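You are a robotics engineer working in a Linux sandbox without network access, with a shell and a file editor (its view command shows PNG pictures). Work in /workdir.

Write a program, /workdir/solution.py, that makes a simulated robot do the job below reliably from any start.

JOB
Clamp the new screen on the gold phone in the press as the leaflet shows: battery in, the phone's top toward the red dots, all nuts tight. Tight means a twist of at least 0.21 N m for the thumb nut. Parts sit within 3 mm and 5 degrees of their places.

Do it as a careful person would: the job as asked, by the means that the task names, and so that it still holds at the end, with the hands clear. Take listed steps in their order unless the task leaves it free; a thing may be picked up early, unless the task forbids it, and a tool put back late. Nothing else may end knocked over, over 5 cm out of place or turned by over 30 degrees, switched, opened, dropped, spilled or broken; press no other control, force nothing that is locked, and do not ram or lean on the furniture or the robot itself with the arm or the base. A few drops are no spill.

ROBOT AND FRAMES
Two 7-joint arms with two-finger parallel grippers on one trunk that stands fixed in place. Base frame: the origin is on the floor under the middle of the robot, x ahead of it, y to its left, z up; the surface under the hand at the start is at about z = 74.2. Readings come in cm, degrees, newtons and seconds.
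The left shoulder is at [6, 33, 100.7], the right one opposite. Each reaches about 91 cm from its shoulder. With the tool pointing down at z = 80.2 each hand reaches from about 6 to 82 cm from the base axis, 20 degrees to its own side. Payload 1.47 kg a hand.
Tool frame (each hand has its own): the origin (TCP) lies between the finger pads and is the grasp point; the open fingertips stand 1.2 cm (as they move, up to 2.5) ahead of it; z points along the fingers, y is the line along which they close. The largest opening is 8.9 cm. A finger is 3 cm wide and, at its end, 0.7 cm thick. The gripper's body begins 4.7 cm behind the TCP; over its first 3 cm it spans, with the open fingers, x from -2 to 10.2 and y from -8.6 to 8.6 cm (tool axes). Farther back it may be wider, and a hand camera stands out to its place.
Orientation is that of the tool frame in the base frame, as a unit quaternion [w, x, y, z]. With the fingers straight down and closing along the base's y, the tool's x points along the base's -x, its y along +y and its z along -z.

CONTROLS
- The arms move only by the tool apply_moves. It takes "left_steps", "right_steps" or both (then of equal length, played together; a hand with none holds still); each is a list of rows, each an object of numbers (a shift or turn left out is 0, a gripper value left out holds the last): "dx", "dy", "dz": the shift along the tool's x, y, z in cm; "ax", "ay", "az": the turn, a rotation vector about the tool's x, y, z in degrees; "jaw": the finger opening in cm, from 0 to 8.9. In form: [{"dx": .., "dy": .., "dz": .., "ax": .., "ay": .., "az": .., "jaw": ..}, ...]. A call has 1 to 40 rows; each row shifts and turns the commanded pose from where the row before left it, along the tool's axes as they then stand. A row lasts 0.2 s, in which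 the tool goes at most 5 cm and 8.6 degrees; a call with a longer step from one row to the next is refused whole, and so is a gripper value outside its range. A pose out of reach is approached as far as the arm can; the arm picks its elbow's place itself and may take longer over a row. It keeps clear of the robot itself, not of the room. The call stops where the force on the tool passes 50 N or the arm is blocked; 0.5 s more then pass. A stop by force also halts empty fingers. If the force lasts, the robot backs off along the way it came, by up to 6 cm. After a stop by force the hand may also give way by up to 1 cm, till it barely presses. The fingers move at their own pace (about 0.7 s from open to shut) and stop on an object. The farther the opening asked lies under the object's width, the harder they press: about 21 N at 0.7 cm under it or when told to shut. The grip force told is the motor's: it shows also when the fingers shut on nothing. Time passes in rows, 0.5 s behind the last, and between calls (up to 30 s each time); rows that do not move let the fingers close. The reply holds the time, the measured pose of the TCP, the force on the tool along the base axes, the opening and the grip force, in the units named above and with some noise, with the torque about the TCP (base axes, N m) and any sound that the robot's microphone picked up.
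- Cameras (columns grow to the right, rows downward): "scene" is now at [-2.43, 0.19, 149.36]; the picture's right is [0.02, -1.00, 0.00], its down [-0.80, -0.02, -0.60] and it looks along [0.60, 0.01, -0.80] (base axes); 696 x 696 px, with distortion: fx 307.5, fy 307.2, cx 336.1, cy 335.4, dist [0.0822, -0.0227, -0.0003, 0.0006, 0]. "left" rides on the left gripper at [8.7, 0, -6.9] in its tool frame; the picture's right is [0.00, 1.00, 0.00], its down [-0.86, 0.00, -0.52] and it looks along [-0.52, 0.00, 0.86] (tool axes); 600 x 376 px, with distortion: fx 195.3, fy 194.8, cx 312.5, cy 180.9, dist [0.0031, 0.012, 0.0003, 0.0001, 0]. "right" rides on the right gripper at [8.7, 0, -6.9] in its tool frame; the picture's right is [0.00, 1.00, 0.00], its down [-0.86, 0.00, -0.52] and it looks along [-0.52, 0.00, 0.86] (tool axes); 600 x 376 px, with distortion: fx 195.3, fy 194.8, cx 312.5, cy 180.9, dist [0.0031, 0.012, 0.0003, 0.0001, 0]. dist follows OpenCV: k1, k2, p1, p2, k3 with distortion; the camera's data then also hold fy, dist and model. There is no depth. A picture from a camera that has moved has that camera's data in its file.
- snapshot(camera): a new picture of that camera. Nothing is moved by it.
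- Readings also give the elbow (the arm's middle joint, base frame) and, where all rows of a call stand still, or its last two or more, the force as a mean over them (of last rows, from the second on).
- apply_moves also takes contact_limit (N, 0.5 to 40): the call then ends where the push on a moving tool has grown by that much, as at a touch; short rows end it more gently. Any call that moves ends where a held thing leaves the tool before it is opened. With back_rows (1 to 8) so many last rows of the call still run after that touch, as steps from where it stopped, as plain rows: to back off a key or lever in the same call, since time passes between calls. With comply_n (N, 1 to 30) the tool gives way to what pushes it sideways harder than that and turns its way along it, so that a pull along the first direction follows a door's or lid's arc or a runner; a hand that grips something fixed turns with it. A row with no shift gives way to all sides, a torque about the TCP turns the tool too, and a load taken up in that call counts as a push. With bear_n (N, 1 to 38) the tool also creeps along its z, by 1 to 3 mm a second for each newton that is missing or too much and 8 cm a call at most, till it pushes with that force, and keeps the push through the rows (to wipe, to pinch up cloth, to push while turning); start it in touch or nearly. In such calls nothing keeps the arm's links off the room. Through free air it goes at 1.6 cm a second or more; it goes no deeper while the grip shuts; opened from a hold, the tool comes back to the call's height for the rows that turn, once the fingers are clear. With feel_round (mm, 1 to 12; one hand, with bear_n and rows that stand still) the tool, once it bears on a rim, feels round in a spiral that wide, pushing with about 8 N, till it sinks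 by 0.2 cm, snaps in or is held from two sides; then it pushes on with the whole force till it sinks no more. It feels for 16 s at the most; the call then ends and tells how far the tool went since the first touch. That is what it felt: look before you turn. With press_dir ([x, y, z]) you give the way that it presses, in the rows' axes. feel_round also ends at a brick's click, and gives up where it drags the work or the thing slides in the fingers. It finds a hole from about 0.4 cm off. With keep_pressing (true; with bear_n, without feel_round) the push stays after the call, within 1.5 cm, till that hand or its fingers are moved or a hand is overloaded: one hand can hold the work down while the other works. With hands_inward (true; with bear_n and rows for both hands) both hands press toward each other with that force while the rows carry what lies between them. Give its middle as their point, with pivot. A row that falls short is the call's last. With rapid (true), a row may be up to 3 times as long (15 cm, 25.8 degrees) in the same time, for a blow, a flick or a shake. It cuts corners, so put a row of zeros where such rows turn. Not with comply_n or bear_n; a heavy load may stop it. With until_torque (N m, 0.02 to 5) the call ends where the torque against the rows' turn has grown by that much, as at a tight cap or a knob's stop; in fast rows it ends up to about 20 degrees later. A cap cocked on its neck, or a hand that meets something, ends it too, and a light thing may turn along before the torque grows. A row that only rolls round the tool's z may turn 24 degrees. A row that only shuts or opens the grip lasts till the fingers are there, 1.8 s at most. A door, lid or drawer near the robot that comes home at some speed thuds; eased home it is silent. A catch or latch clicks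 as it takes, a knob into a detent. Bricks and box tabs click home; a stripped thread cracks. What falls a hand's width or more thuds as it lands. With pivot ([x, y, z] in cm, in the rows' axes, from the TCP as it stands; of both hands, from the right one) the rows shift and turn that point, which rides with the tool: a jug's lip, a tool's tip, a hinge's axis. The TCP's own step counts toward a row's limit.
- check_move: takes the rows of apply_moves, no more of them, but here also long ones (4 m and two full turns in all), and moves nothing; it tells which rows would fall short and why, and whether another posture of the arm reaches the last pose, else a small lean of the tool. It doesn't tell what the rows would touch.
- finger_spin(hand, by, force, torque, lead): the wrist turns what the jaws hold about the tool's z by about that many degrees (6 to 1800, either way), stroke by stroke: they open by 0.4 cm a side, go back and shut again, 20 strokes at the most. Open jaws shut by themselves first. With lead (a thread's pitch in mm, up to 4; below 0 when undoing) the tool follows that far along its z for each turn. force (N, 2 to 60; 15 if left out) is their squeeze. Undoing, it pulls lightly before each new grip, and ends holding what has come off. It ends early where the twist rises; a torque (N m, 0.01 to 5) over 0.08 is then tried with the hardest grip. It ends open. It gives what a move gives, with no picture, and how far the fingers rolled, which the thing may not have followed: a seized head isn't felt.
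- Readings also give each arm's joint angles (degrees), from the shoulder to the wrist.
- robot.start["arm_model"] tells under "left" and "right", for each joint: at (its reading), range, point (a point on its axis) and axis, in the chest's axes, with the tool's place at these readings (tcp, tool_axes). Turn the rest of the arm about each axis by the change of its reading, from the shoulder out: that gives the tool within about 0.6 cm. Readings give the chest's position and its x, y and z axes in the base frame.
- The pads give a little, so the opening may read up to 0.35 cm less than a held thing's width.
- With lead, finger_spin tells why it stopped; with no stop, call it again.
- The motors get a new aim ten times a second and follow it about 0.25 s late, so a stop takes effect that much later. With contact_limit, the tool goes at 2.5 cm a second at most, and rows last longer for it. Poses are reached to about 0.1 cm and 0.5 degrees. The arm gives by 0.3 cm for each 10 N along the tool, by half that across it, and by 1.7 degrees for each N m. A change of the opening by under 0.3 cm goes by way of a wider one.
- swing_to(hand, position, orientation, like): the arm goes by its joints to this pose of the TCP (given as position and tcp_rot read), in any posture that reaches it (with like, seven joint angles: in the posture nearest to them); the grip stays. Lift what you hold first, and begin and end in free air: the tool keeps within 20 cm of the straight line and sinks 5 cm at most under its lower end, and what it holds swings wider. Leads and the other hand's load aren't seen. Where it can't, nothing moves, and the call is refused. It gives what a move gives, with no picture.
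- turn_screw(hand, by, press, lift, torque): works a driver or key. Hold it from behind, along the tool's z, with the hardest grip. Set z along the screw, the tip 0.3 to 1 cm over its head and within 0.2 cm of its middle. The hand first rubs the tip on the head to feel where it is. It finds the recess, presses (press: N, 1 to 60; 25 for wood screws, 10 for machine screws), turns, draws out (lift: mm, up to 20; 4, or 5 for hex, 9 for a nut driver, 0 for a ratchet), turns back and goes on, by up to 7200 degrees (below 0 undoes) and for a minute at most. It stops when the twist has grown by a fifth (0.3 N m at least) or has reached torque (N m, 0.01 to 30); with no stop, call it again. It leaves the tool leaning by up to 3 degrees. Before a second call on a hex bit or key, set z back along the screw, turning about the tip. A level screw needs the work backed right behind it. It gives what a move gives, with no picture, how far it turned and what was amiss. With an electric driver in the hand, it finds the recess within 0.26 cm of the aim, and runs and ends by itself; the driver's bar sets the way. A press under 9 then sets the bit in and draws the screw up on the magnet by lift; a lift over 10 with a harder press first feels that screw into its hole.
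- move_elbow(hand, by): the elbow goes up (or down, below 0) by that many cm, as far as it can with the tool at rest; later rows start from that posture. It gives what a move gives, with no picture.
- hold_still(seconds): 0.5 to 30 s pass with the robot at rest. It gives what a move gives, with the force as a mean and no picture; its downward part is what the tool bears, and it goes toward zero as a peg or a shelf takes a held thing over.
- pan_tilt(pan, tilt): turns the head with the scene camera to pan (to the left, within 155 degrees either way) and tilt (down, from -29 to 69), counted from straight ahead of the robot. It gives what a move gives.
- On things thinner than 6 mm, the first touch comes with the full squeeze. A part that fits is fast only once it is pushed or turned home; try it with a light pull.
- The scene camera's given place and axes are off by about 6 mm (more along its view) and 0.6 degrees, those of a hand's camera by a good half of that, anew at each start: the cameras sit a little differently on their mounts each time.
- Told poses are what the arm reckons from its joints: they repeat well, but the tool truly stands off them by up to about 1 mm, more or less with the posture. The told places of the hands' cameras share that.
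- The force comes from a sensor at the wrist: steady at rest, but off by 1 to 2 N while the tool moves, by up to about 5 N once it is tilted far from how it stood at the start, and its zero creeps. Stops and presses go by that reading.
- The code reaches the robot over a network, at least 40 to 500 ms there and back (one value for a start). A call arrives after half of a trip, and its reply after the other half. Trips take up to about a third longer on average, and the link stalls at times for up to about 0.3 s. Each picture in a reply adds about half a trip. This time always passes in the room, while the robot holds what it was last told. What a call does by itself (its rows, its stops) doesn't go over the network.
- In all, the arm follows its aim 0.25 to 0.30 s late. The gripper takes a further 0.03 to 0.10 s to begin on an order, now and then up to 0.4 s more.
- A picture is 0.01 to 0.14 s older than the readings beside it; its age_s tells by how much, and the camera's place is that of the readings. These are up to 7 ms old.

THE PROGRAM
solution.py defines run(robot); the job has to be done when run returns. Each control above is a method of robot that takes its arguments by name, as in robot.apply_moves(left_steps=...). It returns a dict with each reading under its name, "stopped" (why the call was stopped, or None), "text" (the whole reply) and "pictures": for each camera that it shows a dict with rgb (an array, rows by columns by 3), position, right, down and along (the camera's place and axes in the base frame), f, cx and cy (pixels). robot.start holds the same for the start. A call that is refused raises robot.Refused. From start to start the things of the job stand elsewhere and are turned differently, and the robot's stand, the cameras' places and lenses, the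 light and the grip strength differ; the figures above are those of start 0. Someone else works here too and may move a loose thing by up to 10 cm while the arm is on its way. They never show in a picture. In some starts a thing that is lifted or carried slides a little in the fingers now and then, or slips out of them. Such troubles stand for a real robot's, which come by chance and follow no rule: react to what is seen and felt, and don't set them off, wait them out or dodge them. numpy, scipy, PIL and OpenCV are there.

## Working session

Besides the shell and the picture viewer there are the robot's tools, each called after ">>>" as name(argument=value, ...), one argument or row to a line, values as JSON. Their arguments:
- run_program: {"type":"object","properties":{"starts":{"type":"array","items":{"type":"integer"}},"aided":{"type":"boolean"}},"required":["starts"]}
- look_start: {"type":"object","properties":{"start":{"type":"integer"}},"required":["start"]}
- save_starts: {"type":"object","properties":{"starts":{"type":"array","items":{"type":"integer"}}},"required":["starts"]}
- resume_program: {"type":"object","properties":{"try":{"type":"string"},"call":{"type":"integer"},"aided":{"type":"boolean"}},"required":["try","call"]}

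Start 0 reads:
t: 0.0
left_position: [42.41, 18.57, 105.9]
left_tcp_rot: [0.0, 0.0, 1.0, 0.0]
left_force: [0.0, 0.0, 0.0]
left_wrist_torque: [0.0, 0.0, 0.0]
left_grip_width: 8.88
left_grasp_force: 0.0
left_joint angles: [59.1, -20.5, -31.4, 119.0, -10.7, 78.9, -148.5]
left_elbow: [5.19, 39.61, 129.71]
right_position: [43.66, -15.24, 106.45]
right_tcp_rot: [0.0, -0.001, 1.0, 0.001]
right_force: [0.0, 0.0, 0.0]
right_wrist_torque: [0.0, 0.0, 0.0]
right_grip_width: 8.88
right_grasp_force: 0.1
right_joint angles: [83.1, -20.2, -48.8, 113.5, -15.3, 80.4, -141.4]
right_elbow: [9.11, -40.31, 129.41]
chest position: [0.02, 0.01, 100.7]
chest axes: [[1.0, 0.0004, 0.0], [-0.0004, 1.0, 0.0], [0.0, 0.0, 1.0]]
head pan, tilt: [1.4, 52.9]
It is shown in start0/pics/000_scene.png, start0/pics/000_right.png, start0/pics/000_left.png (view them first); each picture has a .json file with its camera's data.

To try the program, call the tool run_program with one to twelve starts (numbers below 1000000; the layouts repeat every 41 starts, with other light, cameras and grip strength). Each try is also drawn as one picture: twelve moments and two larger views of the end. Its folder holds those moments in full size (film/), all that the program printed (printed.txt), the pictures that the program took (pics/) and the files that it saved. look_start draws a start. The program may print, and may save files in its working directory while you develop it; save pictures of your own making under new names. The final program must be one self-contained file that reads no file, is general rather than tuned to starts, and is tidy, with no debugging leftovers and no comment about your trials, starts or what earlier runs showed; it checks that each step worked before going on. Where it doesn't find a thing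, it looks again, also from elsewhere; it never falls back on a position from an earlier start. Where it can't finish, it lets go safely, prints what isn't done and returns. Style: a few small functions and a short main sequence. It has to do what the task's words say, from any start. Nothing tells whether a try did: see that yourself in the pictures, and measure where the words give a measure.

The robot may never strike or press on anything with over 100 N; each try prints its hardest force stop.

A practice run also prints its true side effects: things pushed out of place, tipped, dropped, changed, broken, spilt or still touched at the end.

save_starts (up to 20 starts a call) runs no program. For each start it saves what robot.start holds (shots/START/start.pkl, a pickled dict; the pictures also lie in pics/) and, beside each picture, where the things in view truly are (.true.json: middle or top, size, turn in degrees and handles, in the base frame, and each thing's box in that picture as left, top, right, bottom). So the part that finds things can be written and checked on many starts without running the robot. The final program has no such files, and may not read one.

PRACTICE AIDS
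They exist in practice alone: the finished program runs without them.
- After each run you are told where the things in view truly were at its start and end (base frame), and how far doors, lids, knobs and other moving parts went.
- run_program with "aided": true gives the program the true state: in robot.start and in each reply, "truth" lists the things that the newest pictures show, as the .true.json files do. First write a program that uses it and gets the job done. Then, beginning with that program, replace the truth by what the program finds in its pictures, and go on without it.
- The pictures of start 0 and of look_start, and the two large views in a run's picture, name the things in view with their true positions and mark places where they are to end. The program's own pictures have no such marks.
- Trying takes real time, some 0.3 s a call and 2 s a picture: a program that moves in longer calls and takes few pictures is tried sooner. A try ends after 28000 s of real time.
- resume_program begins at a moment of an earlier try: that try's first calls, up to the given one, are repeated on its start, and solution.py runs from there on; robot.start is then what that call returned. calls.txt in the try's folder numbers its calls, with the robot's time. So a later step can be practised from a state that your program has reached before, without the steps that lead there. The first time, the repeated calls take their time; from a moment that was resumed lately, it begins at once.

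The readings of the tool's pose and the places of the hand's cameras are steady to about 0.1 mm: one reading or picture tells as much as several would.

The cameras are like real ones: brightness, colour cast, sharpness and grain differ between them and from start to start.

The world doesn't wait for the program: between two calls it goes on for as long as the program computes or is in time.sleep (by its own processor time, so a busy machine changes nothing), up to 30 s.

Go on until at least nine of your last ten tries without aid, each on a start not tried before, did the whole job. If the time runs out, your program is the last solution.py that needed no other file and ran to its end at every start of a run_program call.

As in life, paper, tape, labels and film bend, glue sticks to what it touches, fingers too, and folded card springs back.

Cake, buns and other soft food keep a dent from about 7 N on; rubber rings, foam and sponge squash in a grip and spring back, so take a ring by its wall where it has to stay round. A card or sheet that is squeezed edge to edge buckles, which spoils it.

```bash
cd /workdir; ls -laR . | head -50; cat start0/pics/*.json; nproc; python3 -c "import cv2, scipy, numpy; print(cv2.__version__, scipy.__version__, numpy.__version__)"
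```

```text
.:
total 16
drwxr-xr-x  4 agent agent 4096 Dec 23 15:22 .
drwxr-xr-x 22 root  root  4096 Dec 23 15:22 ..
drwxr-xr-x  2 agent agent 4096 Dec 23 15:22 pics
drwxr-xr-x  3 agent agent 4096 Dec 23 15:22 start0

./pics:
total 8
drwxr-xr-x 2 agent agent 4096 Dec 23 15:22 .
drwxr-xr-x 4 agent agent 4096 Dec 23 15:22 ..

./start0:
total 12
drwxr-xr-x 3 agent agent 4096 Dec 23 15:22 .
drwxr-xr-x 4 agent agent 4096 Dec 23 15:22 ..
drwxr-xr-x 2 agent agent 4096 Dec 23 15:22 pics

./start0/pics:
total 1280
drwxr-xr-x 2 agent agent   4096 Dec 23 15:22 .
drwxr-xr-x 3 agent agent   4096 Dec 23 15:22 ..
-rw-r--r-- 1 agent agent    270 Jan  1  1970 000_left.json
-rw-r--r-- 1 agent agent 327475 Jan  1  1970 000_left.png
-rw-r--r-- 1 agent agent    270 Jan  1  1970 000_right.json
-rw-r--r-- 1 agent agent 319652 Jan  1  1970 000_right.png
-rw-r--r-- 1 agent agent    273 Jan  1  1970 000_scene.json
-rw-r--r-- 1 agent agent 638800 Jan  1  1970 000_scene.png
{"position": [33.75, 18.62, 112.83], "right": [-0.0006, 1.0, -0.0007], "down": [0.8556, 0.0009, 0.5177], "along": [0.5177, -0.0002, -0.8556], "f": 195.3, "cx": 312.5, "cy": 180.9, "fy": 194.8, "dist": [0.0031, 0.012, 0.0003, 0.0001, 0], "model": "radial", "age_s": 0.05}{"position": [34.91, -15.26, 113.43], "right": [-0.0024, 1.0, 0.0003], "down": [0.8553, 0.0019, 0.5181], "along": [0.5181, 0.0015, -0.8553], "f": 195.3, "cx": 312.5, "cy": 180.9, "fy": 194.8, "dist": [0.0031, 0.012, 0.0003, 0.0001, 0], "model": "radial", "age_s": 0.038}{"position": [-2.43, 0.19, 149.36], "right": [0.0249, -0.9997, 0.0], "down": [-0.7976, -0.0199, -0.6029], "along": [0.6027, 0.015, -0.7978], "f": 307.5, "cx": 336.1, "cy": 335.4, "fy": 307.2, "dist": [0.0822, -0.0227, -0.0003, 0.0006, 0], "model": "radial", "age_s": 0.045}2
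4.12.0 1.16.1 2.3.5
```

View /workdir/start0/pics/000_scene.png

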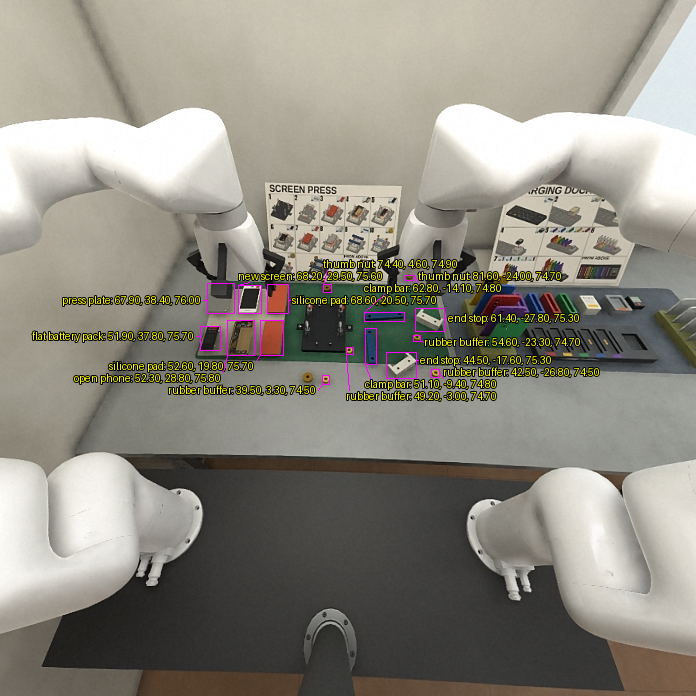

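View /workdir/start0/pics/000_right.png

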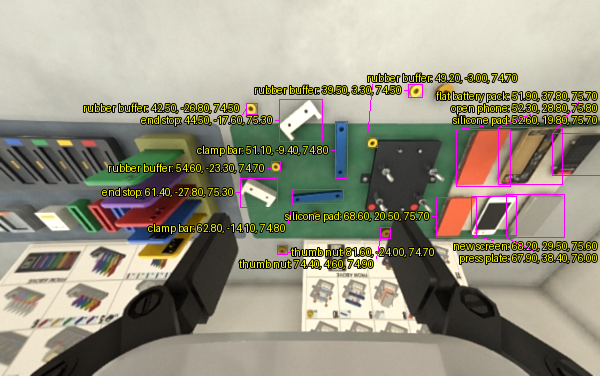

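View /workdir/start0/pics/000_left.png

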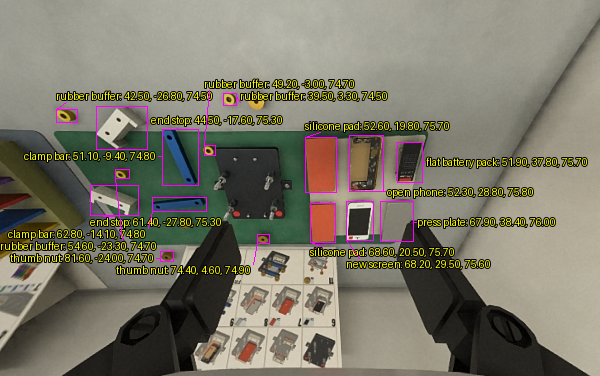

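>>> save_starts(
  starts=[0,1,2,3,4,5,6,7,8,9,10,11,12,13,14,15,16,17,18,19],
)

```text
shots/0: start.pkl, pics/000_scene.true.json, pics/000_right.true.json, pics/000_left.true.json
shots/1: start.pkl, pics/000_scene.true.json, pics/000_right.true.json, pics/000_left.true.json
shots/2: start.pkl, pics/000_scene.true.json, pics/000_right.true.json, pics/000_left.true.json
shots/3: start.pkl, pics/000_scene.true.json, pics/000_right.true.json, pics/000_left.true.json
shots/4: start.pkl, pics/000_scene.true.json, pics/000_right.true.json, pics/000_left.true.json
shots/5: start.pkl, pics/000_scene.true.json, pics/000_right.true.json, pics/000_left.true.json
shots/6: start.pkl, pics/000_scene.true.json, pics/000_right.true.json, pics/000_left.true.json
shots/7: start.pkl, pics/000_scene.true.json, pics/000_right.true.json, pics/000_left.true.json
shots/8: start.pkl, pics/000_scene.true.json, pics/000_right.true.json, pics/000_left.true.json
shots/9: start.pkl, pics/000_scene.true.json, pics/000_right.true.json, pics/000_left.true.json
shots/10: start.pkl, pics/000_scene.true.json, pics/000_right.true.json, pics/000_left.true.json
shots/11: start.pkl, pics/000_scene.true.json, pics/000_right.true.json, pics/000_left.true.json
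shots/12: start.pkl, pics/000_scene.true.json, pics/000_right.true.json, pics/000_left.true.json
shots/13: start.pkl, pics/000_scene.true.json, pics/000_right.true.json, pics/000_left.true.json
shots/14: start.pkl, pics/000_scene.true.json, pics/000_right.true.json, pics/000_left.true.json
shots/15: start.pkl, pics/000_scene.true.json, pics/000_right.true.json, pics/000_left.true.json
shots/16: start.pkl, pics/000_scene.true.json, pics/000_right.true.json, pics/000_left.true.json
shots/17: start.pkl, pics/000_scene.true.json, pics/000_right.true.json, pics/000_left.true.json
shots/18: start.pkl, pics/000_scene.true.json, pics/000_right.true.json, pics/000_left.true.json
shots/19: start.pkl, pics/000_scene.true.json, pics/000_right.true.json, pics/000_left.true.json
```

```bash
cd /workdir; ls -R shots/0; cat shots/0/pics/000_scene.true.json; echo; python3 -c "
import pickle
s=pickle.load(open('shots/0/start.pkl','rb'))
for k,v in s.items():
    if k=='pictures':
        for c,p in v.items(): print(c,{a:(b if a!='rgb' else b.shape) for a,b in p.items()})
    else: print(k,':',v)
"
```

```text
shots/0:
pics
start.pkl

shots/0/pics:
000_left.json
000_left.png
000_left.true.json
000_right.json
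000_right.png
000_right.true.json
000_scene.json
000_scene.png
000_scene.true.json
{"time_s": 0.0, "things": [{"name": "end stop", "centre": [44.5, -17.6, 75.3], "size": [7.4, 3.7, 2.3], "yaw": 128.0, "tilt": 3, "foot_top_z": [74.0, 76.6], "box": [386, 352, 416, 378]}, {"name": "end stop", "centre": [61.4, -27.8, 75.3], "size": [7.4, 3.7, 2.3], "yaw": 56.0, "tilt": 0, "foot_top_z": [74.2, 76.5], "box": [415, 308, 444, 331]}, {"name": "silicone pad", "centre": [52.6, 19.8, 75.7], "size": [5.8, 12.4, 0.5], "yaw": -88.0, "tilt": 0, "foot_top_z": [75.5, 76.0], "box": [260, 320, 283, 355]}, {"name": "silicone pad", "centre": [68.6, 20.5, 75.7], "size": [5.8, 12.4, 0.5], "yaw": -88.0, "tilt": 0, "foot_top_z": [75.5, 76.0], "box": [267, 284, 288, 313]}, {"name": "open phone", "centre": [52.3, 28.8, 75.8], "size": [5.8, 12.4, 0.6], "yaw": -88.0, "tilt": 0, "foot_top_z": [75.5, 76.1], "box": [227, 320, 254, 355]}, {"name": "flat battery pack", "centre": [51.9, 37.8, 75.7], "size": [3.4, 8.6, 0.4], "yaw": -88.0, "tilt": 0, "foot_top_z": [75.5, 75.9], "box": [200, 326, 220, 350]}, {"name": "new screen", "centre": [68.2, 29.5, 75.6], "size": [5.8, 12.4, 0.3], "yaw": -88.0, "tilt": 0, "foot_top_z": [75.5, 75.8], "box": [238, 285, 261, 313]}, {"name": "press plate", "centre": [67.9, 38.4, 76.0], "size": [5.8, 12.4, 1.0], "yaw": -88.0, "tilt": 0, "foot_top_z": [75.5, 76.5], "box": [207, 283, 234, 313]}, {"name": "clamp bar", "centre": [51.1, -9.4, 74.8], "size": [12.2, 2.0, 1.2], "yaw": -177.0, "tilt": 0, "foot_top_z": [74.2, 75.4], "box": [365, 328, 376, 364]}, {"name": "clamp bar", "centre": [62.8, -14.1, 74.8], "size": [12.2, 2.0, 1.2], "yaw": -83.0, "tilt": 0, "foot_top_z": [74.2, 75.4], "box": [364, 312, 404, 321]}, {"name": "rubber buffer", "centre": [42.5, -26.8, 74.5], "size":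 [1.9, 1.9, 1.0], "yaw": -136.0, "tilt": 0, "foot_top_z": [74.0, 75.0], "box": [431, 369, 439, 377]}, {"name": "rubber buffer", "centre": [39.5, 3.3, 74.5], "size": [1.9, 1.9, 1.0], "yaw": -31.0, "tilt": 0, "foot_top_z": [74.0, 75.0], "box": [322, 375, 329, 384]}, {"name": "rubber buffer", "centre": [49.2, -3.0, 74.7], "size": [1.9, 1.9, 1.0], "yaw": 153.0, "tilt": 0, "foot_top_z": [74.2, 75.2], "box": [346, 347, 353, 354]}, {"name": "rubber buffer", "centre": [54.6, -23.3, 74.7], "size": [1.9, 1.9, 1.0], "yaw": 118.0, "tilt": 0, "foot_top_z": [74.2, 75.2], "box": [413, 335, 420, 341]}, {"name": "thumb nut", "centre": [81.6, -24.0, 74.7], "size": [2.8, 2.8, 1.5], "yaw": 103.0, "tilt": 0, "foot_top_z": [74.0, 75.5], "box": [405, 275, 414, 280]}, {"name": "thumb nut", "centre": [74.4, 4.6, 74.9], "size": [2.8, 2.8, 1.5], "yaw": 148.0, "tilt": 0, "foot_top_z": [74.2, 75.7], "box": [323, 284, 331, 292]}]}
stopped : None
text : t: 0.0
left_position: [42.41, 18.57, 105.9]
left_tcp_rot: [0.0, 0.0, 1.0, 0.0]
left_force: [0.0, 0.0, 0.0]
left_wrist_torque: [0.0, 0.0, 0.0]
left_grip_width: 8.88
left_grasp_force: 0.0
left_joint angles: [59.1, -20.5, -31.4, 119.0, -10.7, 78.9, -148.5]
left_elbow: [5.19, 39.61, 129.71]
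right_position: [43.66, -15.24, 106.45]
right_tcp_rot: [0.0, -0.001, 1.0, 0.001]
right_force: [0.0, 0.0, 0.0]
right_wrist_torque: [0.0, 0.0, 0.0]
right_grip_width: 8.88
right_grasp_force: 0.1
right_joint angles: [83.1, -20.2, -48.8, 113.5, -15.3, 80.4, -141.4]
right_elbow: [9.11, -40.31, 129.41]
chest position: [0.02, 0.01, 100.7]
chest axes: [[1.0, 0.0004, 0.0], [-0.0004, 1.0, 0.0], [0.0, 0.0, 1.0]]
head pan, tilt: [1.4, 52.9]
t : 0.0
left_position : [42.41, 18.57, 105.9]
left_tcp_rot : [0.0, 0.0, 1.0, 0.0]
left_force : [0.0, 0.0, 0.0]
left_wrist_torque : [0.0, 0.0, 0.0]
left_grip_width : 8.88
left_grasp_force : 0.0
left_joint angles : [59.1, -20.5, -31.4, 119.0, -10.7, 78.9, -148.5]
left_elbow : [5.19, 39.61, 129.71]
right_position : [43.66, -15.24, 106.45]
right_tcp_rot : [0.0, -0.001, 1.0, 0.001]
right_force : [0.0, 0.0, 0.0]
right_wrist_torque : [0.0, 0.0, 0.0]
right_grip_width : 8.88
right_grasp_force : 0.1
right_joint angles : [83.1, -20.2, -48.8, 113.5, -15.3, 80.4, -141.4]
right_elbow : [9.11, -40.31, 129.41]
chest position : [0.02, 0.01, 100.7]
chest axes : [[1.0, 0.0004, 0.0], [-0.0004, 1.0, 0.0], [0.0, 0.0, 1.0]]
head pan, tilt : [1.4, 52.9]
scene {'position': array([ -2.43,   0.19, 149.36]), 'right': array([ 0.0249, -0.9997,  0.    ]), 'down': array([-0.7976, -0.0199, -0.6029]), 'along': array([ 0.6027,  0.015 , -0.7978]), 'f': 307.5, 'cx': 336.1, 'cy': 335.4, 'fy': 307.2, 'dist': array([ 0.0822, -0.0227, -0.0003,  0.0006,  0.    ]), 'model': 'radial', 'age_s': 0.045, 'rgb': (696, 696, 3)}
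right {'position': array([ 34.91, -15.26, 113.43]), 'right': array([-2.4e-03,  1.0e+00,  3.0e-04]), 'down': array([0.8553, 0.0019, 0.5181]), 'along': array([ 0.5181,  0.0015, -0.8553]), 'f': 195.3, 'cx': 312.5, 'cy': 180.9, 'fy': 194.8, 'dist': array([0.0031, 0.012 , 0.0003, 0.0001, 0.    ]), 'model': 'radial', 'age_s': 0.038, 'rgb': (376, 600, 3)}
left {'position': array([ 33.75,  18.62, 112.83]), 'right': array([-6.e-04,  1.e+00, -7.e-04]), 'down': array([0.8556, 0.0009, 0.5177]), 'along': array([ 5.177e-01, -2.000e-04, -8.556e-01]), 'f': 195.3, 'cx': 312.5, 'cy': 180.9, 'fy': 194.8, 'dist': array([0.0031, 0.012 , 0.0003, 0.0001, 0.    ]), 'model': 'radial', 'age_s': 0.05, 'rgb': (376, 600, 3)}
arm_model : {'left': {'at': [59.11, -20.49, -31.38, 118.99, -10.72, 78.86, -148.53], 'range': [[-175.0, 175.0], [-116.0, 118.0], [-175.0, 175.0], [-3.0, 181.0], [-175.0, 175.0], [-95.0, 178.0], [-175.0, 175.0]], 'point': [[6.0, 33.0, 0.0], [6.0, 33.0, 0.0], [0.73, 41.8, 27.45], [5.24, 39.6, 29.02], [35.91, 22.53, 29.89], [35.91, 22.53, 29.89], [42.4, 18.56, 20.19]], 'axis': [[0.0, 0.0, -1.0], [0.8581, 0.5134, 0.0], [0.1797, -0.3004, -0.9367], [0.4822, 0.8569, -0.1823], [-0.8371, 0.512, 0.1927], [0.5218, 0.8531, 0.0002], [-0.0006, 0.0002, 1.0]], 'slides': [False, False, False, False, False, False, False], 'tcp': [42.41, 18.56, 5.21], 'tool_axes': [[-1.0, -0.0003, -0.0006], [-0.0003, 1.0, -0.0002], [0.0006, -0.0002, -1.0]]}, 'right': {'at': [83.07, -20.22, -48.79, 113.46, -15.27, 80.45, -141.44], 'range': [[-175.0, 175.0], [-116.0, 118.0], [-175.0, 175.0], [-3.0, 181.0], [-175.0, 175.0], [-95.0, 178.0], [-175.0, 175.0]], 'point': [[6.0, -33.0, 0.0], [6.0, -33.0, 0.0], [4.78, -43.05, 27.49], [9.09, -40.31, 28.69], [37.7, -20.03, 30.42], [37.7, -20.03, 30.42], [43.65, -15.27, 20.73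]], 'axis': [[0.0, 0.0, 1.0], [-0.9927, 0.1207, 0.0], [-0.0417, -0.3431, 0.9384], [-0.5688, 0.7803, 0.26], [0.7701, 0.6163, -0.1648], [-0.6248, 0.7808, 0.0002], [0.0008, 0.0009, -1.0]], 'slides': [False, False, False, False, False, False, False], 'tcp': [43.66, -15.25, 5.75], 'tool_axes': [[-1.0, -0.0018, -0.0008], [-0.0018, 1.0, 0.0009], [0.0008, 0.0009, -1.0]]}}
```

View /workdir/shots/0/pics/000_scene.png

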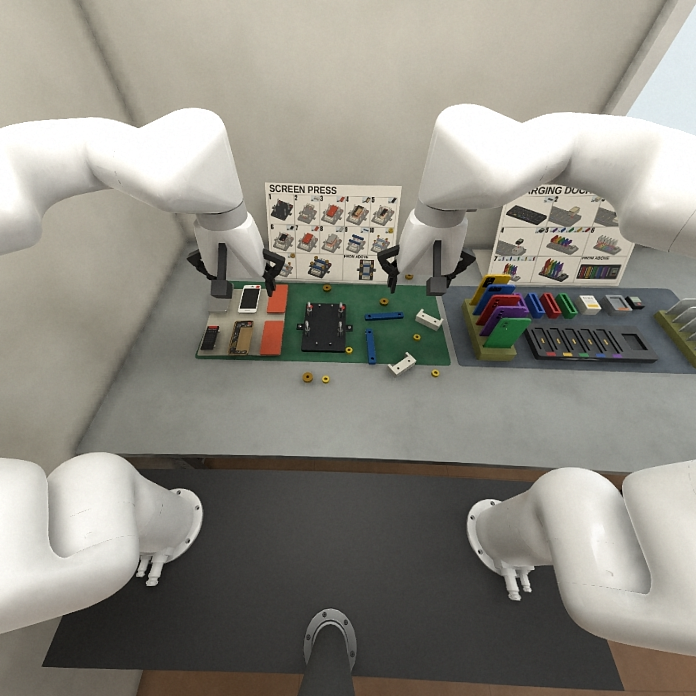

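```bash
cd /workdir; python3 -c "
from PIL import Image
W=Image.new('RGB',(1600,1500))
for i in range(12):
    im=Image.open(f'shots/{i}/pics/000_scene.png').crop((100,150,600,440)).resize((533,309))
    W.paste(im,((i%3)*533,(i//3)*309))
W.crop((0,0,1600,1240)).save('ov.png')
"
python3 -c "
import json
for i in range(20):
    print('---',i)
    seen={}
    for c in ['scene','left','right']:
        for t in json.load(open(f'shots/{i}/pics/000_{c}.true.json'))['things']:
            seen[(t['name'],tuple(t['centre']))]=t
    for k,t in sorted(seen.items()):
        if i<4: print(t['name'],t['centre'],t['size'],t['yaw'],t['tilt'],t['foot_top_z'],{a:b for a,b in t.items() if a not in ('name','centre','size','yaw','tilt','foot_top_z','box')})
    from collections import Counter
    print(Counter(k[0] for k in seen))
"
```

```text
--- 0
clamp bar [51.1, -9.4, 74.8] [12.2, 2.0, 1.2] -177.0 0 [74.2, 75.4] {}
clamp bar [62.8, -14.1, 74.8] [12.2, 2.0, 1.2] -83.0 0 [74.2, 75.4] {}
end stop [44.5, -17.6, 75.3] [7.4, 3.7, 2.3] 128.0 3 [74.0, 76.6] {}
end stop [61.4, -27.8, 75.3] [7.4, 3.7, 2.3] 56.0 0 [74.2, 76.5] {}
flat battery pack [51.9, 37.8, 75.7] [3.4, 8.6, 0.4] -88.0 0 [75.5, 75.9] {}
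new screen [68.2, 29.5, 75.6] [5.8, 12.4, 0.3] -88.0 0 [75.5, 75.8] {}
open phone [52.3, 28.8, 75.8] [5.8, 12.4, 0.6] -88.0 0 [75.5, 76.1] {}
press plate [67.9, 38.4, 76.0] [5.8, 12.4, 1.0] -88.0 0 [75.5, 76.5] {}
rubber buffer [39.5, 3.3, 74.5] [1.9, 1.9, 1.0] -31.0 0 [74.0, 75.0] {}
rubber buffer [42.5, -26.8, 74.5] [1.9, 1.9, 1.0] -136.0 0 [74.0, 75.0] {}
rubber buffer [49.2, -3.0, 74.7] [1.9, 1.9, 1.0] 153.0 0 [74.2, 75.2] {}
rubber buffer [54.6, -23.3, 74.7] [1.9, 1.9, 1.0] 118.0 0 [74.2, 75.2] {}
silicone pad [52.6, 19.8, 75.7] [5.8, 12.4, 0.5] -88.0 0 [75.5, 76.0] {}
silicone pad [68.6, 20.5, 75.7] [5.8, 12.4, 0.5] -88.0 0 [75.5, 76.0] {}
thumb nut [74.4, 4.6, 74.9] [2.8, 2.8, 1.5] 148.0 0 [74.2, 75.7] {}
thumb nut [81.6, -24.0, 74.7] [2.8, 2.8, 1.5] 103.0 0 [74.0, 75.5] {}
Counter({'rubber buffer': 4, 'end stop': 2, 'silicone pad': 2, 'clamp bar': 2, 'thumb nut': 2, 'open phone': 1, 'flat battery pack': 1, 'new screen': 1, 'press plate': 1})
--- 1
clamp bar [40.4, -17.3, 74.7] [12.2, 2.0, 1.2] 1.0 1 [74.0, 75.4] {}
clamp bar [57.3, -17.8, 74.8] [12.2, 2.0, 1.2] 56.0 0 [74.2, 75.4] {}
end stop [37.5, -30.5, 75.1] [7.4, 3.7, 2.3] -34.0 0 [74.0, 76.3] {}
end stop [66.8, -20.2, 75.3] [7.4, 3.7, 2.3] -56.0 0 [74.2, 76.5] {}
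flat battery pack [51.8, 34.1, 75.7] [3.4, 8.6, 0.4] -93.0 0 [75.5, 75.9] {}
new screen [67.4, 24.4, 75.6] [5.8, 12.4, 0.3] -93.0 0 [75.5, 75.8] {}
open phone [51.4, 25.1, 75.8] [5.8, 12.4, 0.6] -93.0 0 [75.5, 76.1] {}
press plate [67.8, 33.4, 76.0] [5.8, 12.4, 1.0] -93.0 0 [75.5, 76.5] {}
rubber buffer [43.4, 3.5, 74.5] [1.9, 1.9, 1.0] 38.0 0 [74.0, 75.0] {}
rubber buffer [45.1, -30.1, 74.6] [1.9, 1.9, 1.0] -120.0 9 [73.9, 75.4] {}
rubber buffer [49.2, -41.1, 74.7] [1.9, 1.9, 1.0] -71.0 0 [74.2, 75.2] {}
rubber buffer [74.8, -23.3, 74.7] [1.9, 1.9, 1.0] -28.0 0 [74.2, 75.2] {}
silicone pad [51.0, 16.1, 75.7] [5.8, 12.4, 0.5] -93.0 0 [75.5, 76.0] {}
silicone pad [67.0, 15.4, 75.7] [5.8, 12.4, 0.5] -93.0 0 [75.5, 76.0] {}
thumb nut [37.8, 1.7, 74.7] [2.8, 2.8, 1.5] 42.0 0 [74.0, 75.5] {}
thumb nut [73.8, -7.4, 74.9] [2.8, 2.8, 1.5] -110.0 0 [74.2, 75.7] {}
Counter({'rubber buffer': 4, 'end stop': 2, 'silicone pad': 2, 'clamp bar': 2, 'thumb nut': 2, 'open phone': 1, 'flat battery pack': 1, 'new screen': 1, 'press plate': 1})
--- 2
clamp bar [37.8, -20.5, 74.6] [12.2, 2.0, 1.2] -8.0 0 [74.0, 75.2] {}
clamp bar [74.8, -9.5, 74.8] [12.2, 2.0, 1.2] -80.0 0 [74.2, 75.4] {}
end stop [46.3, 3.0, 75.1] [7.4, 3.7, 2.3] -126.0 0 [74.0, 76.3] {}
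end stop [51.8, -17.6, 75.3] [7.4, 3.7, 2.3] -40.0 0 [74.2, 76.5] {}
flat battery pack [56.1, 35.1, 75.6] [3.4, 8.6, 0.4] -99.0 0 [75.4, 75.8] {}
new screen [70.5, 23.8, 75.6] [5.8, 12.4, 0.3] -99.0 0 [75.5, 75.8] {}
open phone [54.7, 26.3, 75.7] [5.8, 12.4, 0.6] -99.0 0 [75.4, 76.1] {}
press plate [71.9, 32.7, 76.0] [5.8, 12.4, 1.0] -99.0 0 [75.5, 76.5] {}
rubber buffer [35.2, -26.5, 74.5] [1.9, 1.9, 1.0] 135.0 0 [74.0, 75.0] {}
rubber buffer [51.2, -33.6, 74.7] [1.9, 1.9, 1.0] 173.0 0 [74.2, 75.2] {}
rubber buffer [56.3, -26.5, 74.7] [1.9, 1.9, 1.0] 117.0 0 [74.2, 75.2] {}
rubber buffer [56.6, -35.3, 74.7] [1.9, 1.9, 1.0] 8.0 0 [74.2, 75.2] {}
silicone pad [53.3, 17.4, 75.7] [5.8, 12.4, 0.5] -99.0 0 [75.4, 75.9] {}
silicone pad [69.1, 14.9, 75.7] [5.8, 12.4, 0.5] -99.0 0 [75.5, 76.0] {}
thumb nut [60.9, -14.4, 74.9] [2.8, 2.8, 1.5] 37.0 0 [74.2, 75.7] {}
thumb nut [64.7, -28.4, 74.9] [2.8, 2.8, 1.5] 77.0 0 [74.2, 75.7] {}
Counter({'rubber buffer': 4, 'end stop': 2, 'silicone pad': 2, 'clamp bar': 2, 'thumb nut': 2, 'open phone': 1, 'flat battery pack': 1, 'new screen': 1, 'press plate': 1})
--- 3
clamp bar [70.5, -21.6, 74.8] [12.2, 2.0, 1.2] -83.0 0 [74.2, 75.4] {}
clamp bar [77.6, -46.5, 74.8] [12.2, 2.0, 1.2] -6.0 0 [74.2, 75.4] {}
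end stop [44.1, -4.0, 75.3] [7.4, 3.7, 2.3] -170.0 2 [74.0, 76.6] {}
end stop [58.1, -26.6, 75.3] [7.4, 3.7, 2.3] -102.0 0 [74.2, 76.5] {}
flat battery pack [55.0, 29.4, 75.7] [3.4, 8.6, 0.4] -92.0 0 [75.5, 75.9] {}
new screen [70.7, 19.9, 75.6] [5.8, 12.4, 0.3] -92.0 0 [75.5, 75.8] {}
open phone [54.7, 20.4, 75.8] [5.8, 12.4, 0.6] -92.0 0 [75.5, 76.1] {}
press plate [71.0, 28.9, 76.0] [5.8, 12.4, 1.0] -92.0 0 [75.5, 76.5] {}
rubber buffer [45.4, -15.0, 74.7] [1.9, 1.9, 1.0] -134.0 12 [73.9, 75.5] {}
rubber buffer [46.9, -29.0, 74.7] [1.9, 1.9, 1.0] -70.0 0 [74.2, 75.2] {}
rubber buffer [52.2, -15.2, 74.7] [1.9, 1.9, 1.0] -17.0 0 [74.2, 75.2] {}
rubber buffer [83.5, -32.4, 74.5] [1.9, 1.9, 1.0] 80.0 0 [74.0, 75.0] {}
silicone pad [54.4, 11.4, 75.7] [5.8, 12.4, 0.5] -92.0 0 [75.5, 76.0] {}
silicone pad [70.4, 10.9, 75.7] [5.8, 12.4, 0.5] -92.0 0 [75.5, 76.0] {}
thumb nut [35.6, -14.8, 74.7] [2.8, 2.8, 1.5] 81.0 0 [74.0, 75.5] {}
thumb nut [65.2, -44.4, 74.9] [2.8, 2.8, 1.5] -161.0 0 [74.2, 75.7] {}
Counter({'rubber buffer': 4, 'end stop': 2, 'silicone pad': 2, 'clamp bar': 2, 'thumb nut': 2, 'open phone': 1, 'flat battery pack': 1, 'new screen': 1, 'press plate': 1})
--- 4
Counter({'rubber buffer': 4, 'end stop': 2, 'silicone pad': 2, 'clamp bar': 2, 'thumb nut': 2, 'open phone': 1, 'flat battery pack': 1, 'new screen': 1, 'press plate': 1})
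--- 5
Counter({'rubber buffer': 4, 'end stop': 2, 'silicone pad': 2, 'clamp bar': 2, 'thumb nut': 2, 'open phone': 1, 'flat battery pack': 1, 'new screen': 1, 'press plate': 1})
--- 6
Counter({'rubber buffer': 4, 'end stop': 2, 'silicone pad': 2, 'clamp bar': 2, 'thumb nut': 2, 'open phone': 1, 'flat battery pack': 1, 'new screen': 1, 'press plate': 1})
--- 7
Counter({'rubber buffer': 4, 'end stop': 2, 'silicone pad': 2, 'clamp bar': 2, 'thumb nut': 2, 'open phone': 1, 'flat battery pack': 1, 'new screen': 1, 'press plate': 1})
--- 8
Counter({'rubber buffer': 4, 'end stop': 2, 'silicone pad': 2, 'clamp bar': 2, 'thumb nut': 2, 'open phone': 1, 'flat battery pack': 1, 'new screen': 1, 'press plate': 1})
--- 9
Counter({'rubber buffer': 4, 'end stop': 2, 'silicone pad': 2, 'clamp bar': 2, 'thumb nut': 2, 'open phone': 1, 'flat battery pack': 1, 'new screen': 1, 'press plate': 1})
--- 10
Counter({'rubber buffer': 4, 'end stop': 2, 'silicone pad': 2, 'clamp bar': 2, 'thumb nut': 2, 'open phone': 1, 'flat battery pack': 1, 'new screen': 1, 'press plate': 1})
--- 11
Counter({'rubber buffer': 4, 'end stop': 2, 'silicone pad': 2, 'clamp bar': 2, 'thumb nut': 2, 'open phone': 1, 'flat battery pack': 1, 'new screen': 1, 'press plate': 1})
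--- 12
Counter({'rubber buffer': 4, 'end stop': 2, 'silicone pad': 2, 'clamp bar': 2, 'thumb nut': 2, 'open phone': 1, 'flat battery pack': 1, 'new screen': 1, 'press plate': 1})
--- 13
Counter({'rubber buffer': 4, 'end stop': 2, 'silicone pad': 2, 'clamp bar': 2, 'thumb nut': 2, 'open phone': 1, 'flat battery pack': 1, 'new screen': 1, 'press plate': 1})
--- 14
Counter({'rubber buffer': 4, 'end stop': 2, 'silicone pad': 2, 'clamp bar': 2, 'thumb nut': 2, 'open phone': 1, 'flat battery pack': 1, 'new screen': 1, 'press plate': 1})
--- 15
Counter({'rubber buffer': 4, 'end stop': 2, 'silicone pad': 2, 'clamp bar': 2, 'thumb nut': 2, 'open phone': 1, 'flat battery pack': 1, 'new screen': 1, 'press plate': 1})
--- 16
Counter({'rubber buffer': 4, 'end stop': 2, 'silicone pad': 2, 'clamp bar': 2, 'thumb nut': 2, 'open phone': 1, 'flat battery pack': 1, 'new screen': 1, 'press plate': 1})
--- 17
Counter({'rubber buffer': 4, 'end stop': 2, 'silicone pad': 2, 'clamp bar': 2, 'thumb nut': 2, 'open phone': 1, 'flat battery pack': 1, 'new screen': 1, 'press plate': 1})
--- 18
Counter({'rubber buffer': 4, 'end stop': 2, 'silicone pad': 2, 'clamp bar': 2, 'thumb nut': 2, 'open phone': 1, 'flat battery pack': 1, 'new screen': 1, 'press plate': 1})
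--- 19
Counter({'rubber buffer': 4, 'end stop': 2, 'silicone pad': 2, 'clamp bar': 2, 'thumb nut': 2, 'open phone': 1, 'flat battery pack': 1, 'new screen': 1, 'press plate': 1})
```

View /workdir/ov.png

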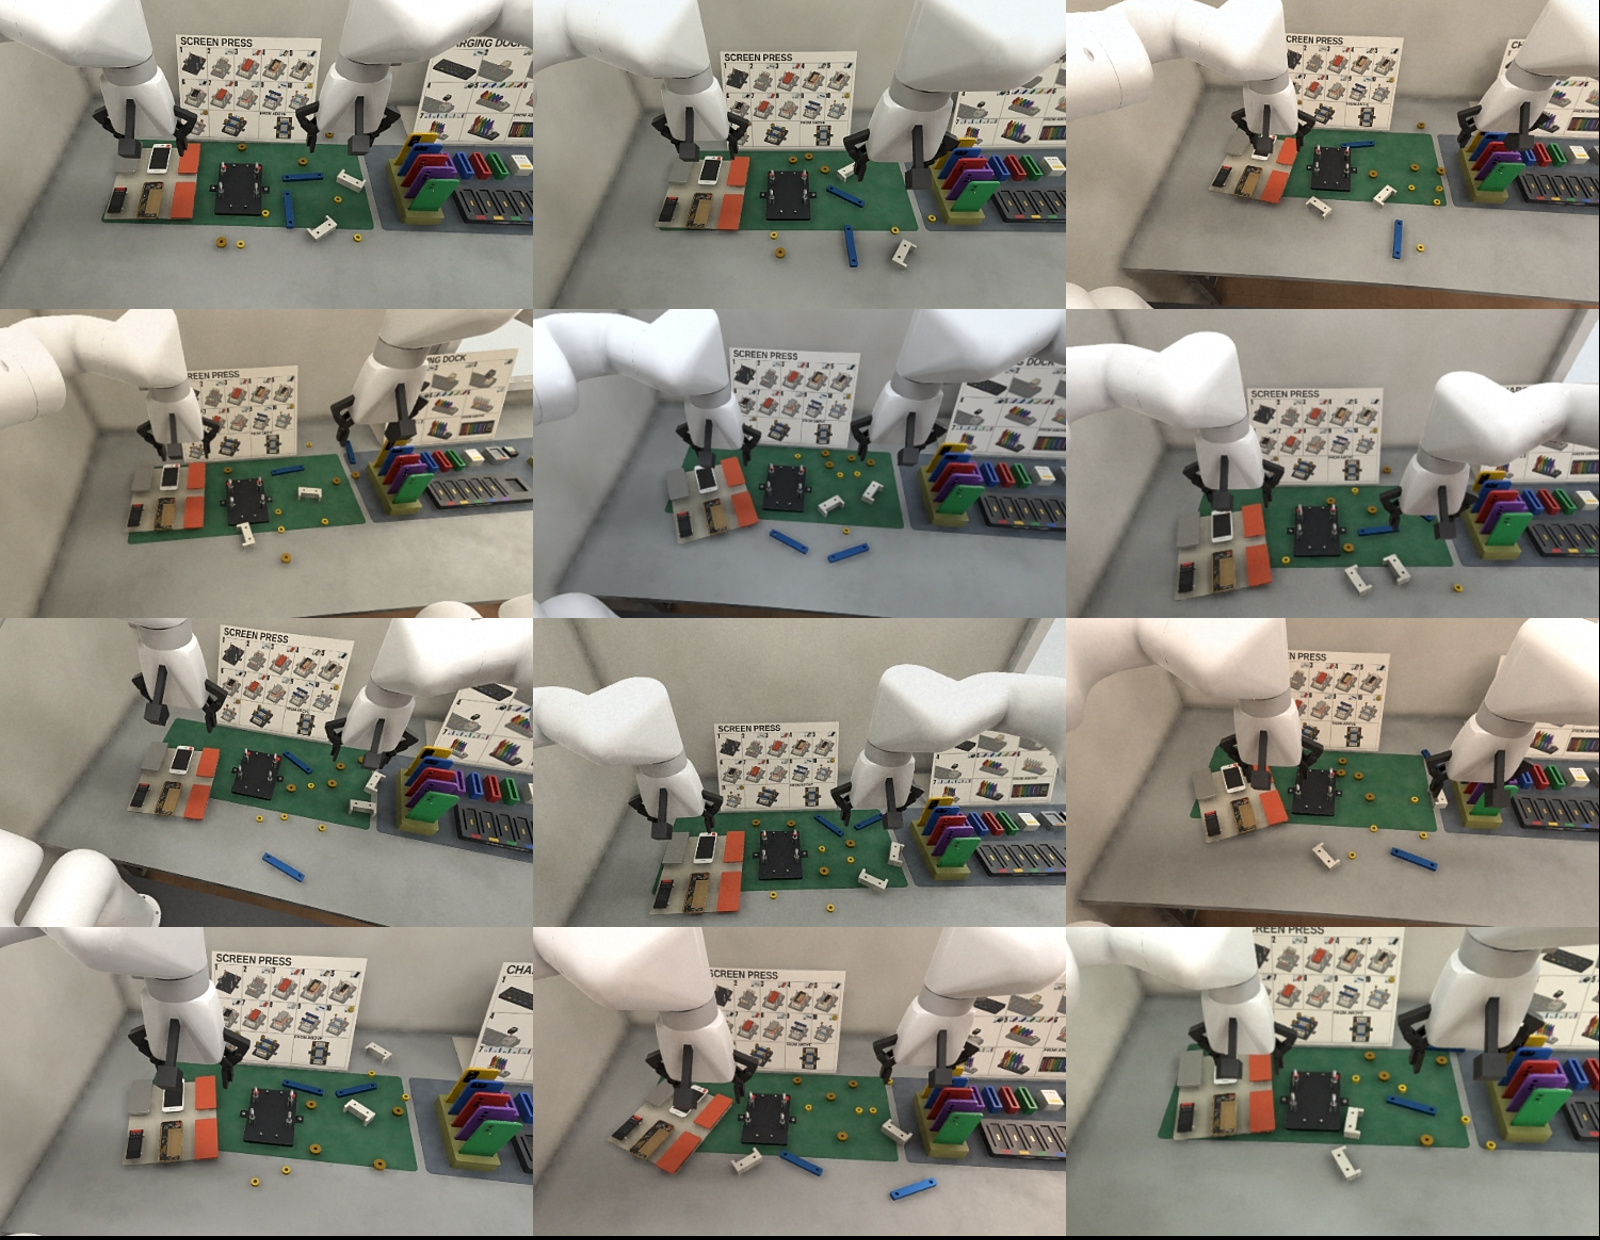

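>>> look_start(
  start=7,
)

```text
t: 0.0
left_position: [42.27, 18.72, 105.1]
left_tcp_rot: [0.0, 0.0, 1.0, 0.0]
left_force: [0.0, 0.0, 0.0]
left_wrist_torque: [0.0, 0.0, 0.0]
left_grip_width: 8.89
left_grasp_force: 0.1
left_joint angles: [72.5, -24.7, -41.9, 120.3, -16.5, 79.1, -143.4]
left_elbow: [6.71, 42.3, 129.01]
right_position: [42.26, -18.91, 106.28]
right_tcp_rot: [0.0, 0.0, 1.0, 0.0]
right_force: [0.0, 0.0, 0.0]
right_wrist_torque: [0.0, 0.0, 0.0]
right_grip_width: 8.89
right_grasp_force: 0.1
right_joint angles: [65.6, -22.8, -36.4, 118.7, -13.5, 80.2, -146.3]
right_elbow: [5.8, -41.1, 129.31]
chest position: [0.0, 0.01, 100.7]
chest axes: [[1.0, 0.0004, 0.0], [-0.0004, 1.0, 0.0], [0.0, 0.0, 1.0]]
head pan, tilt: [-1.9, 44.3]
pictures: runs/002_start7/pics/000_scene.png, runs/002_start7/pics/000_right.png, runs/002_start7/pics/000_left.png
```

```bash
cd /workdir; mkdir -p dev; cat > dev/lib0.py <<'EOF'
import numpy as np, cv2, pickle
from scipy.spatial.transform import Rotation as Rot

def q2R(q): return Rot.from_quat([q[1],q[2],q[3],q[0]]).as_matrix()
def R2q(R):
    x,y,z,w=Rot.from_matrix(R).as_quat(); return [float(w),float(x),float(y),float(z)]
DOWN=np.diag([-1.,1,-1])
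def Rz(a): return Rot.from_euler('z',a,degrees=True).as_matrix()
def Ry(a): return Rot.from_euler('y',a,degrees=True).as_matrix()
def Rx(a): return Rot.from_euler('x',a,degrees=True).as_matrix()

class Bot:
    def __init__(s,robot):
        s.r=robot; s.last=robot.start; s.n=0
    def pose(s,h): return np.array(s.last[h+'_position'],float), q2R(s.last[h+'_tcp_rot'])
    def rows(s,h,p,R,jaw=None,step=4.0,astep=8.0):
        p0,R0=s.pose(h)
        rv=Rot.from_matrix(R0.T@R).as_rotvec()
        n=int(max(1,np.ceil(np.linalg.norm(p-p0)/step),np.ceil(np.degrees(np.linalg.norm(rv))/astep)))
        out=[]; Rc=R0
        for i in range(n):
            d=Rc.T@((p-p0)/n); a=np.degrees(rv/n)
            row=dict(dx=d[0],dy=d[1],dz=d[2],ax=a[0],ay=a[1],az=a[2])
            if jaw is not None: row['jaw']=jaw
            out.append({k:float(v) for k,v in row.items()})
            Rc=Rc@Rot.from_rotvec(rv/n).as_matrix()
        return out
    def go(s,h,p,R,jaw=None,step=4.0,**kw):
        rows=s.rows(h,np.array(p,float),R,jaw,step)
        s.last=s.r.apply_moves(**{h+'_steps':rows},**kw)
        if s.last['stopped']: print('STOP',s.last['stopped'])
        return s.last
    def snap(s,cam,name=None):
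        s.last=s.r.snapshot(camera=cam)
        pic=s.last['pictures'][cam]
        if name: pickle.dump(s.last,open(name+'.pkl','wb'))
        return pic
EOF
cat dev/lib0.py > solution.py; cat >> solution.py <<'EOF'

def run(robot):
    b=Bot(robot)
    print(robot.start.get('truth'))
    # leaflet close-ups with the left camera, upside down (camera on the far side would be upright)
    r=b.go('left',[55,18,108],Ry(-25)@DOWN)
    print(r['text']); print(r.keys(), r['pictures'].keys())
    b.snap('left','a0')
    b.go('left',[68,10,100],Ry(-35)@DOWN); b.snap('left','a1')
    for y in (16,6,-4):
      for z in (101,93,86):
        b.go('left',[76,y,z],Ry(-40)@DOWN); b.snap('left',f'a_{y}_{z}')
        print(b.last['left_position'])
    print(b.last['text'])
EOF
```

```text
(no output)
```

View /workdir/runs/002_start7/pics/000_scene.png

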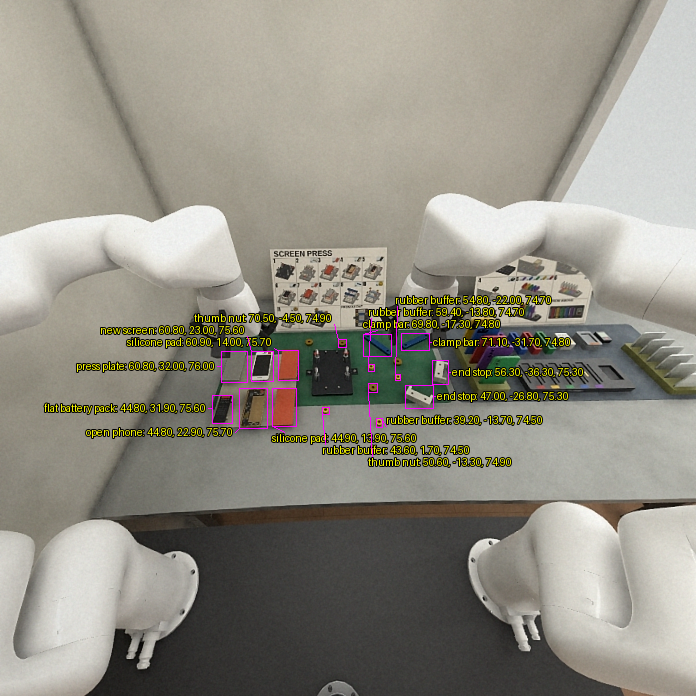

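>>> run_program(
  starts=[0],
  aided=true,
)

```text
start 0: the program crashed; ended at 2 s after 2 calls; force stops 0; side effects: none; picture: runs/003_start0/film.png
truly, at the start (base frame, cm): end stop middle [44.5, -17.6, 75.3], turned 128.0 degrees; end stop middle [61.4, -27.8, 75.3], turned 56.0 degrees; silicone pad middle [52.6, 19.8, 75.7], turned -88.0 degrees; silicone pad middle [68.6, 20.5, 75.7], turned -88.0 degrees; open phone middle [52.3, 28.8, 75.8], turned -88.0 degrees; flat battery pack middle [51.9, 37.8, 75.7], turned -88.0 degrees; new screen middle [68.2, 29.5, 75.6], turned -88.0 degrees; press plate middle [67.9, 38.4, 76.0], turned -88.0 degrees; clamp bar middle [51.1, -9.4, 74.8], turned -177.0 degrees; clamp bar middle [62.8, -14.1, 74.8], turned -83.0 degrees; rubber buffer middle [42.5, -26.8, 74.5], turned -136.0 degrees; rubber buffer middle [39.5, 3.3, 74.5], turned -31.0 degrees; rubber buffer middle [49.2, -3.0, 74.7], turned 153.0 degrees; rubber buffer middle [54.6, -23.3, 74.7], turned 118.0 degrees; thumb nut middle [81.6, -24.0, 74.7], turned 103.0 degrees; thumb nut middle [74.4, 4.6, 74.9], turned 148.0 degrees
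truly, at the end (base frame, cm): end stop middle [44.5, -17.6, 75.3], turned 128.0 degrees; end stop middle [61.4, -27.8, 75.3], turned 56.0 degrees; silicone pad middle [52.6, 19.8, 75.7], turned -88.0 degrees; silicone pad middle [68.6, 20.5, 75.7], turned -88.0 degrees; open phone middle [52.3, 28.8, 75.8], turned -88.0 degrees; flat battery pack middle [51.9, 37.8, 75.7], turned -88.0 degrees; new screen middle [68.2, 29.5, 75.6], turned -88.0 degrees; press plate middle [67.9, 38.4, 76.0], turned -88.0 degrees; clamp bar middle [51.1, -9.4, 74.8], turned -177.0 degrees; clamp bar middle [62.8, -14.1, 74.8], turned -83.0 degrees; rubber buffer middle [42.5, -26.8, 74.5], turned -136.0 degrees; rubber buffer middle [39.5, 3.3, 74.5], turned -31.0 degrees; rubber buffer middle [49.2, -3.0, 74.7], turned 153.0 degrees; rubber buffer middle [54.6, -23.3, 74.7], turned 118.0 degrees; thumb nut middle [81.6, -24.0, 74.7], turned 103.0 degrees; thumb nut middle [74.4, 4.6, 74.9], turned 148.0 degrees
9, 1.0], 'yaw': 153.0, 'tilt': 0, 'foot_top_z': [74.2, 75.2]}, {'name': 'rubber buffer', 'centre': [54.6, -23.3, 74.7], 'size': [1.9, 1.9, 1.0], 'yaw': 118.0, 'tilt': 0, 'foot_top_z': [74.2, 75.2]}, {'name': 'thumb nut', 'centre': [81.6, -24.0, 74.7], 'size': [2.8, 2.8, 1.5], 'yaw': 103.0, 'tilt': 0, 'foot_top_z': [74.0, 75.5]}, {'name': 'thumb nut', 'centre': [74.4, 4.6, 74.9], 'size': [2.8, 2.8, 1.5], 'yaw': 148.0, 'tilt': 0, 'foot_top_z': [74.2, 75.7]}]
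t: 1.4
left_position: [54.97, 18.03, 108.02]
left_tcp_rot: [0.213, 0.0, 0.977, 0.0]
left_force: [-0.2, 0.1, -0.1]
left_wrist_torque: [0.02, -0.05, -0.01]
left_grip_width: 8.88
left_grasp_force: 0.1
left_joint angles: [55.8, -13.3, -32.5, 118.1, -20.9, 51.8, -147.5]
left_elbow: [7.0, 36.6, 130.2]
right_position: [43.65, -15.22, 106.46]
right_tcp_rot: [0.001, -0.001, 1.0, 0.0]
right_force: [-0.1, 0.2, 0.2]
right_wrist_torque: [-0.02, -0.01, 0.0]
right_grip_width: 8.88
right_grasp_force: 0.0
right_joint angles: [83.1, -20.2, -48.8, 113.4, -15.3, 80.4, -141.5]
right_elbow: [9.11, -40.31, 129.41]
left joints allow a turn about the tool's z of: [30.0, -330.0]
chest position: [0.01, 0.02, 100.7]
chest axes: [[1.0, 0.0, 0.0001], [0.0, 1.0, -0.0001], [-0.0001, 0.0001, 1.0]]
head pan, tilt: [1.4, 52.9]
dict_keys(['stopped', 'text', 't', 'left_position', 'left_tcp_rot', 'left_force', 'left_wrist_torque', 'left_grip_width', 'left_grasp_force', 'left_joint angles', 'left_elbow', 'right_position', 'right_tcp_rot', 'right_force', 'right_wrist_torque', 'right_grip_width', 'right_grasp_force', 'right_joint angles', 'right_elbow', "left joints allow a turn about the tool's z of", 'chest position', 'chest axes', 'head pan, tilt', 'truth', 'pictures']) dict_keys([])
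Traceback (most recent call last):
  File "solution.py", line 46, in run
    b.go('left',[68,10,100],Ry(-35)@DOWN); b.snap('left','a1')
    ~~~~^^^^^^^^^^^^^^^^^^^^^^^^^^^^^^^^^
  File "solution.py", line 29, in go
    rows=s.rows(h,np.array(p,float),R,jaw,step)
  File "solution.py", line 17, in rows
    p0,R0=s.pose(h)
          ~~~~~~^^^
  File "solution.py", line 15, in pose
    def pose(s,h): return np.array(s.last[h+'_position'],float), q2R(s.last[h+'_tcp_rot'])
                                   ~~~~~~^^^^^^^^^^^^^^^
KeyError: 'left_position'
```

```bash
cd /workdir; python3 - <<'EOF'
s=open('dev/lib0.py').read()
s=s.replace("""        s.last=s.r.snapshot(camera=cam)
        pic=s.last['pictures'][cam]
        if name: pickle.dump(s.last,open(name+'.pkl','wb'))""","""        r=s.r.snapshot(camera=cam)
        pic=r['pictures'][cam]
        if name: pickle.dump(dict(s.last,**r),open(name+'.pkl','wb'))""")
open('dev/lib0.py','w').write(s)
EOF
cat dev/lib0.py > solution.py; cat >> solution.py <<'EOF'

def run(robot):
    b=Bot(robot)
    r=b.go('left',[55,18,108],Ry(-25)@DOWN)
    b.snap('left','a0')
    b.go('left',[68,10,100],Ry(-35)@DOWN); b.snap('left','a1')
    for y in (16,6,-4):
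      for z in (103,95,87):
        b.go('left',[76,y,z],Ry(-40)@DOWN); b.snap('left',f'a_{y}_{z}')
        print(b.last['left_position'])
    print(b.last['text'])
EOF
ls runs/003_start0 runs/003_start0/*; cat runs/003_start0/calls.txt;python3 -c "
import pickle;d=pickle.load(open('runs/003_start0/a0.pkl','rb'));print(d.keys(),d['text'],[t['name'] for t in d['truth']])"
```

```text
runs/003_start0/a0.pkl
runs/003_start0/calls.txt
runs/003_start0/film.png
runs/003_start0/printed.txt
runs/003_start0/solution.py

runs/003_start0:
a0.pkl
calls.txt
film
film.png
pics
printed.txt
solution.py

runs/003_start0/film:
00_0s.png
01_0s.png
02_0s.png
03_0s.png
04_0s.png
05_0s.png
06_2s.png
07_2s.png
08_2s.png
09_2s.png
10_2s.png
11_2s.png

runs/003_start0/pics:
000_left.json
000_left.png
000_right.json
000_right.png
000_scene.json
000_scene.png
002_left.json
002_left.png
1 1.4 s apply_moves
2 1.6 s snapshot
dict_keys(['stopped', 'text', 'taken', 'truth', 'pictures']) taken ['end stop', 'end stop', 'silicone pad', 'silicone pad', 'open phone', 'flat battery pack', 'new screen', 'press plate', 'clamp bar', 'clamp bar', 'rubber buffer', 'rubber buffer', 'rubber buffer', 'rubber buffer', 'thumb nut', 'thumb nut']
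```

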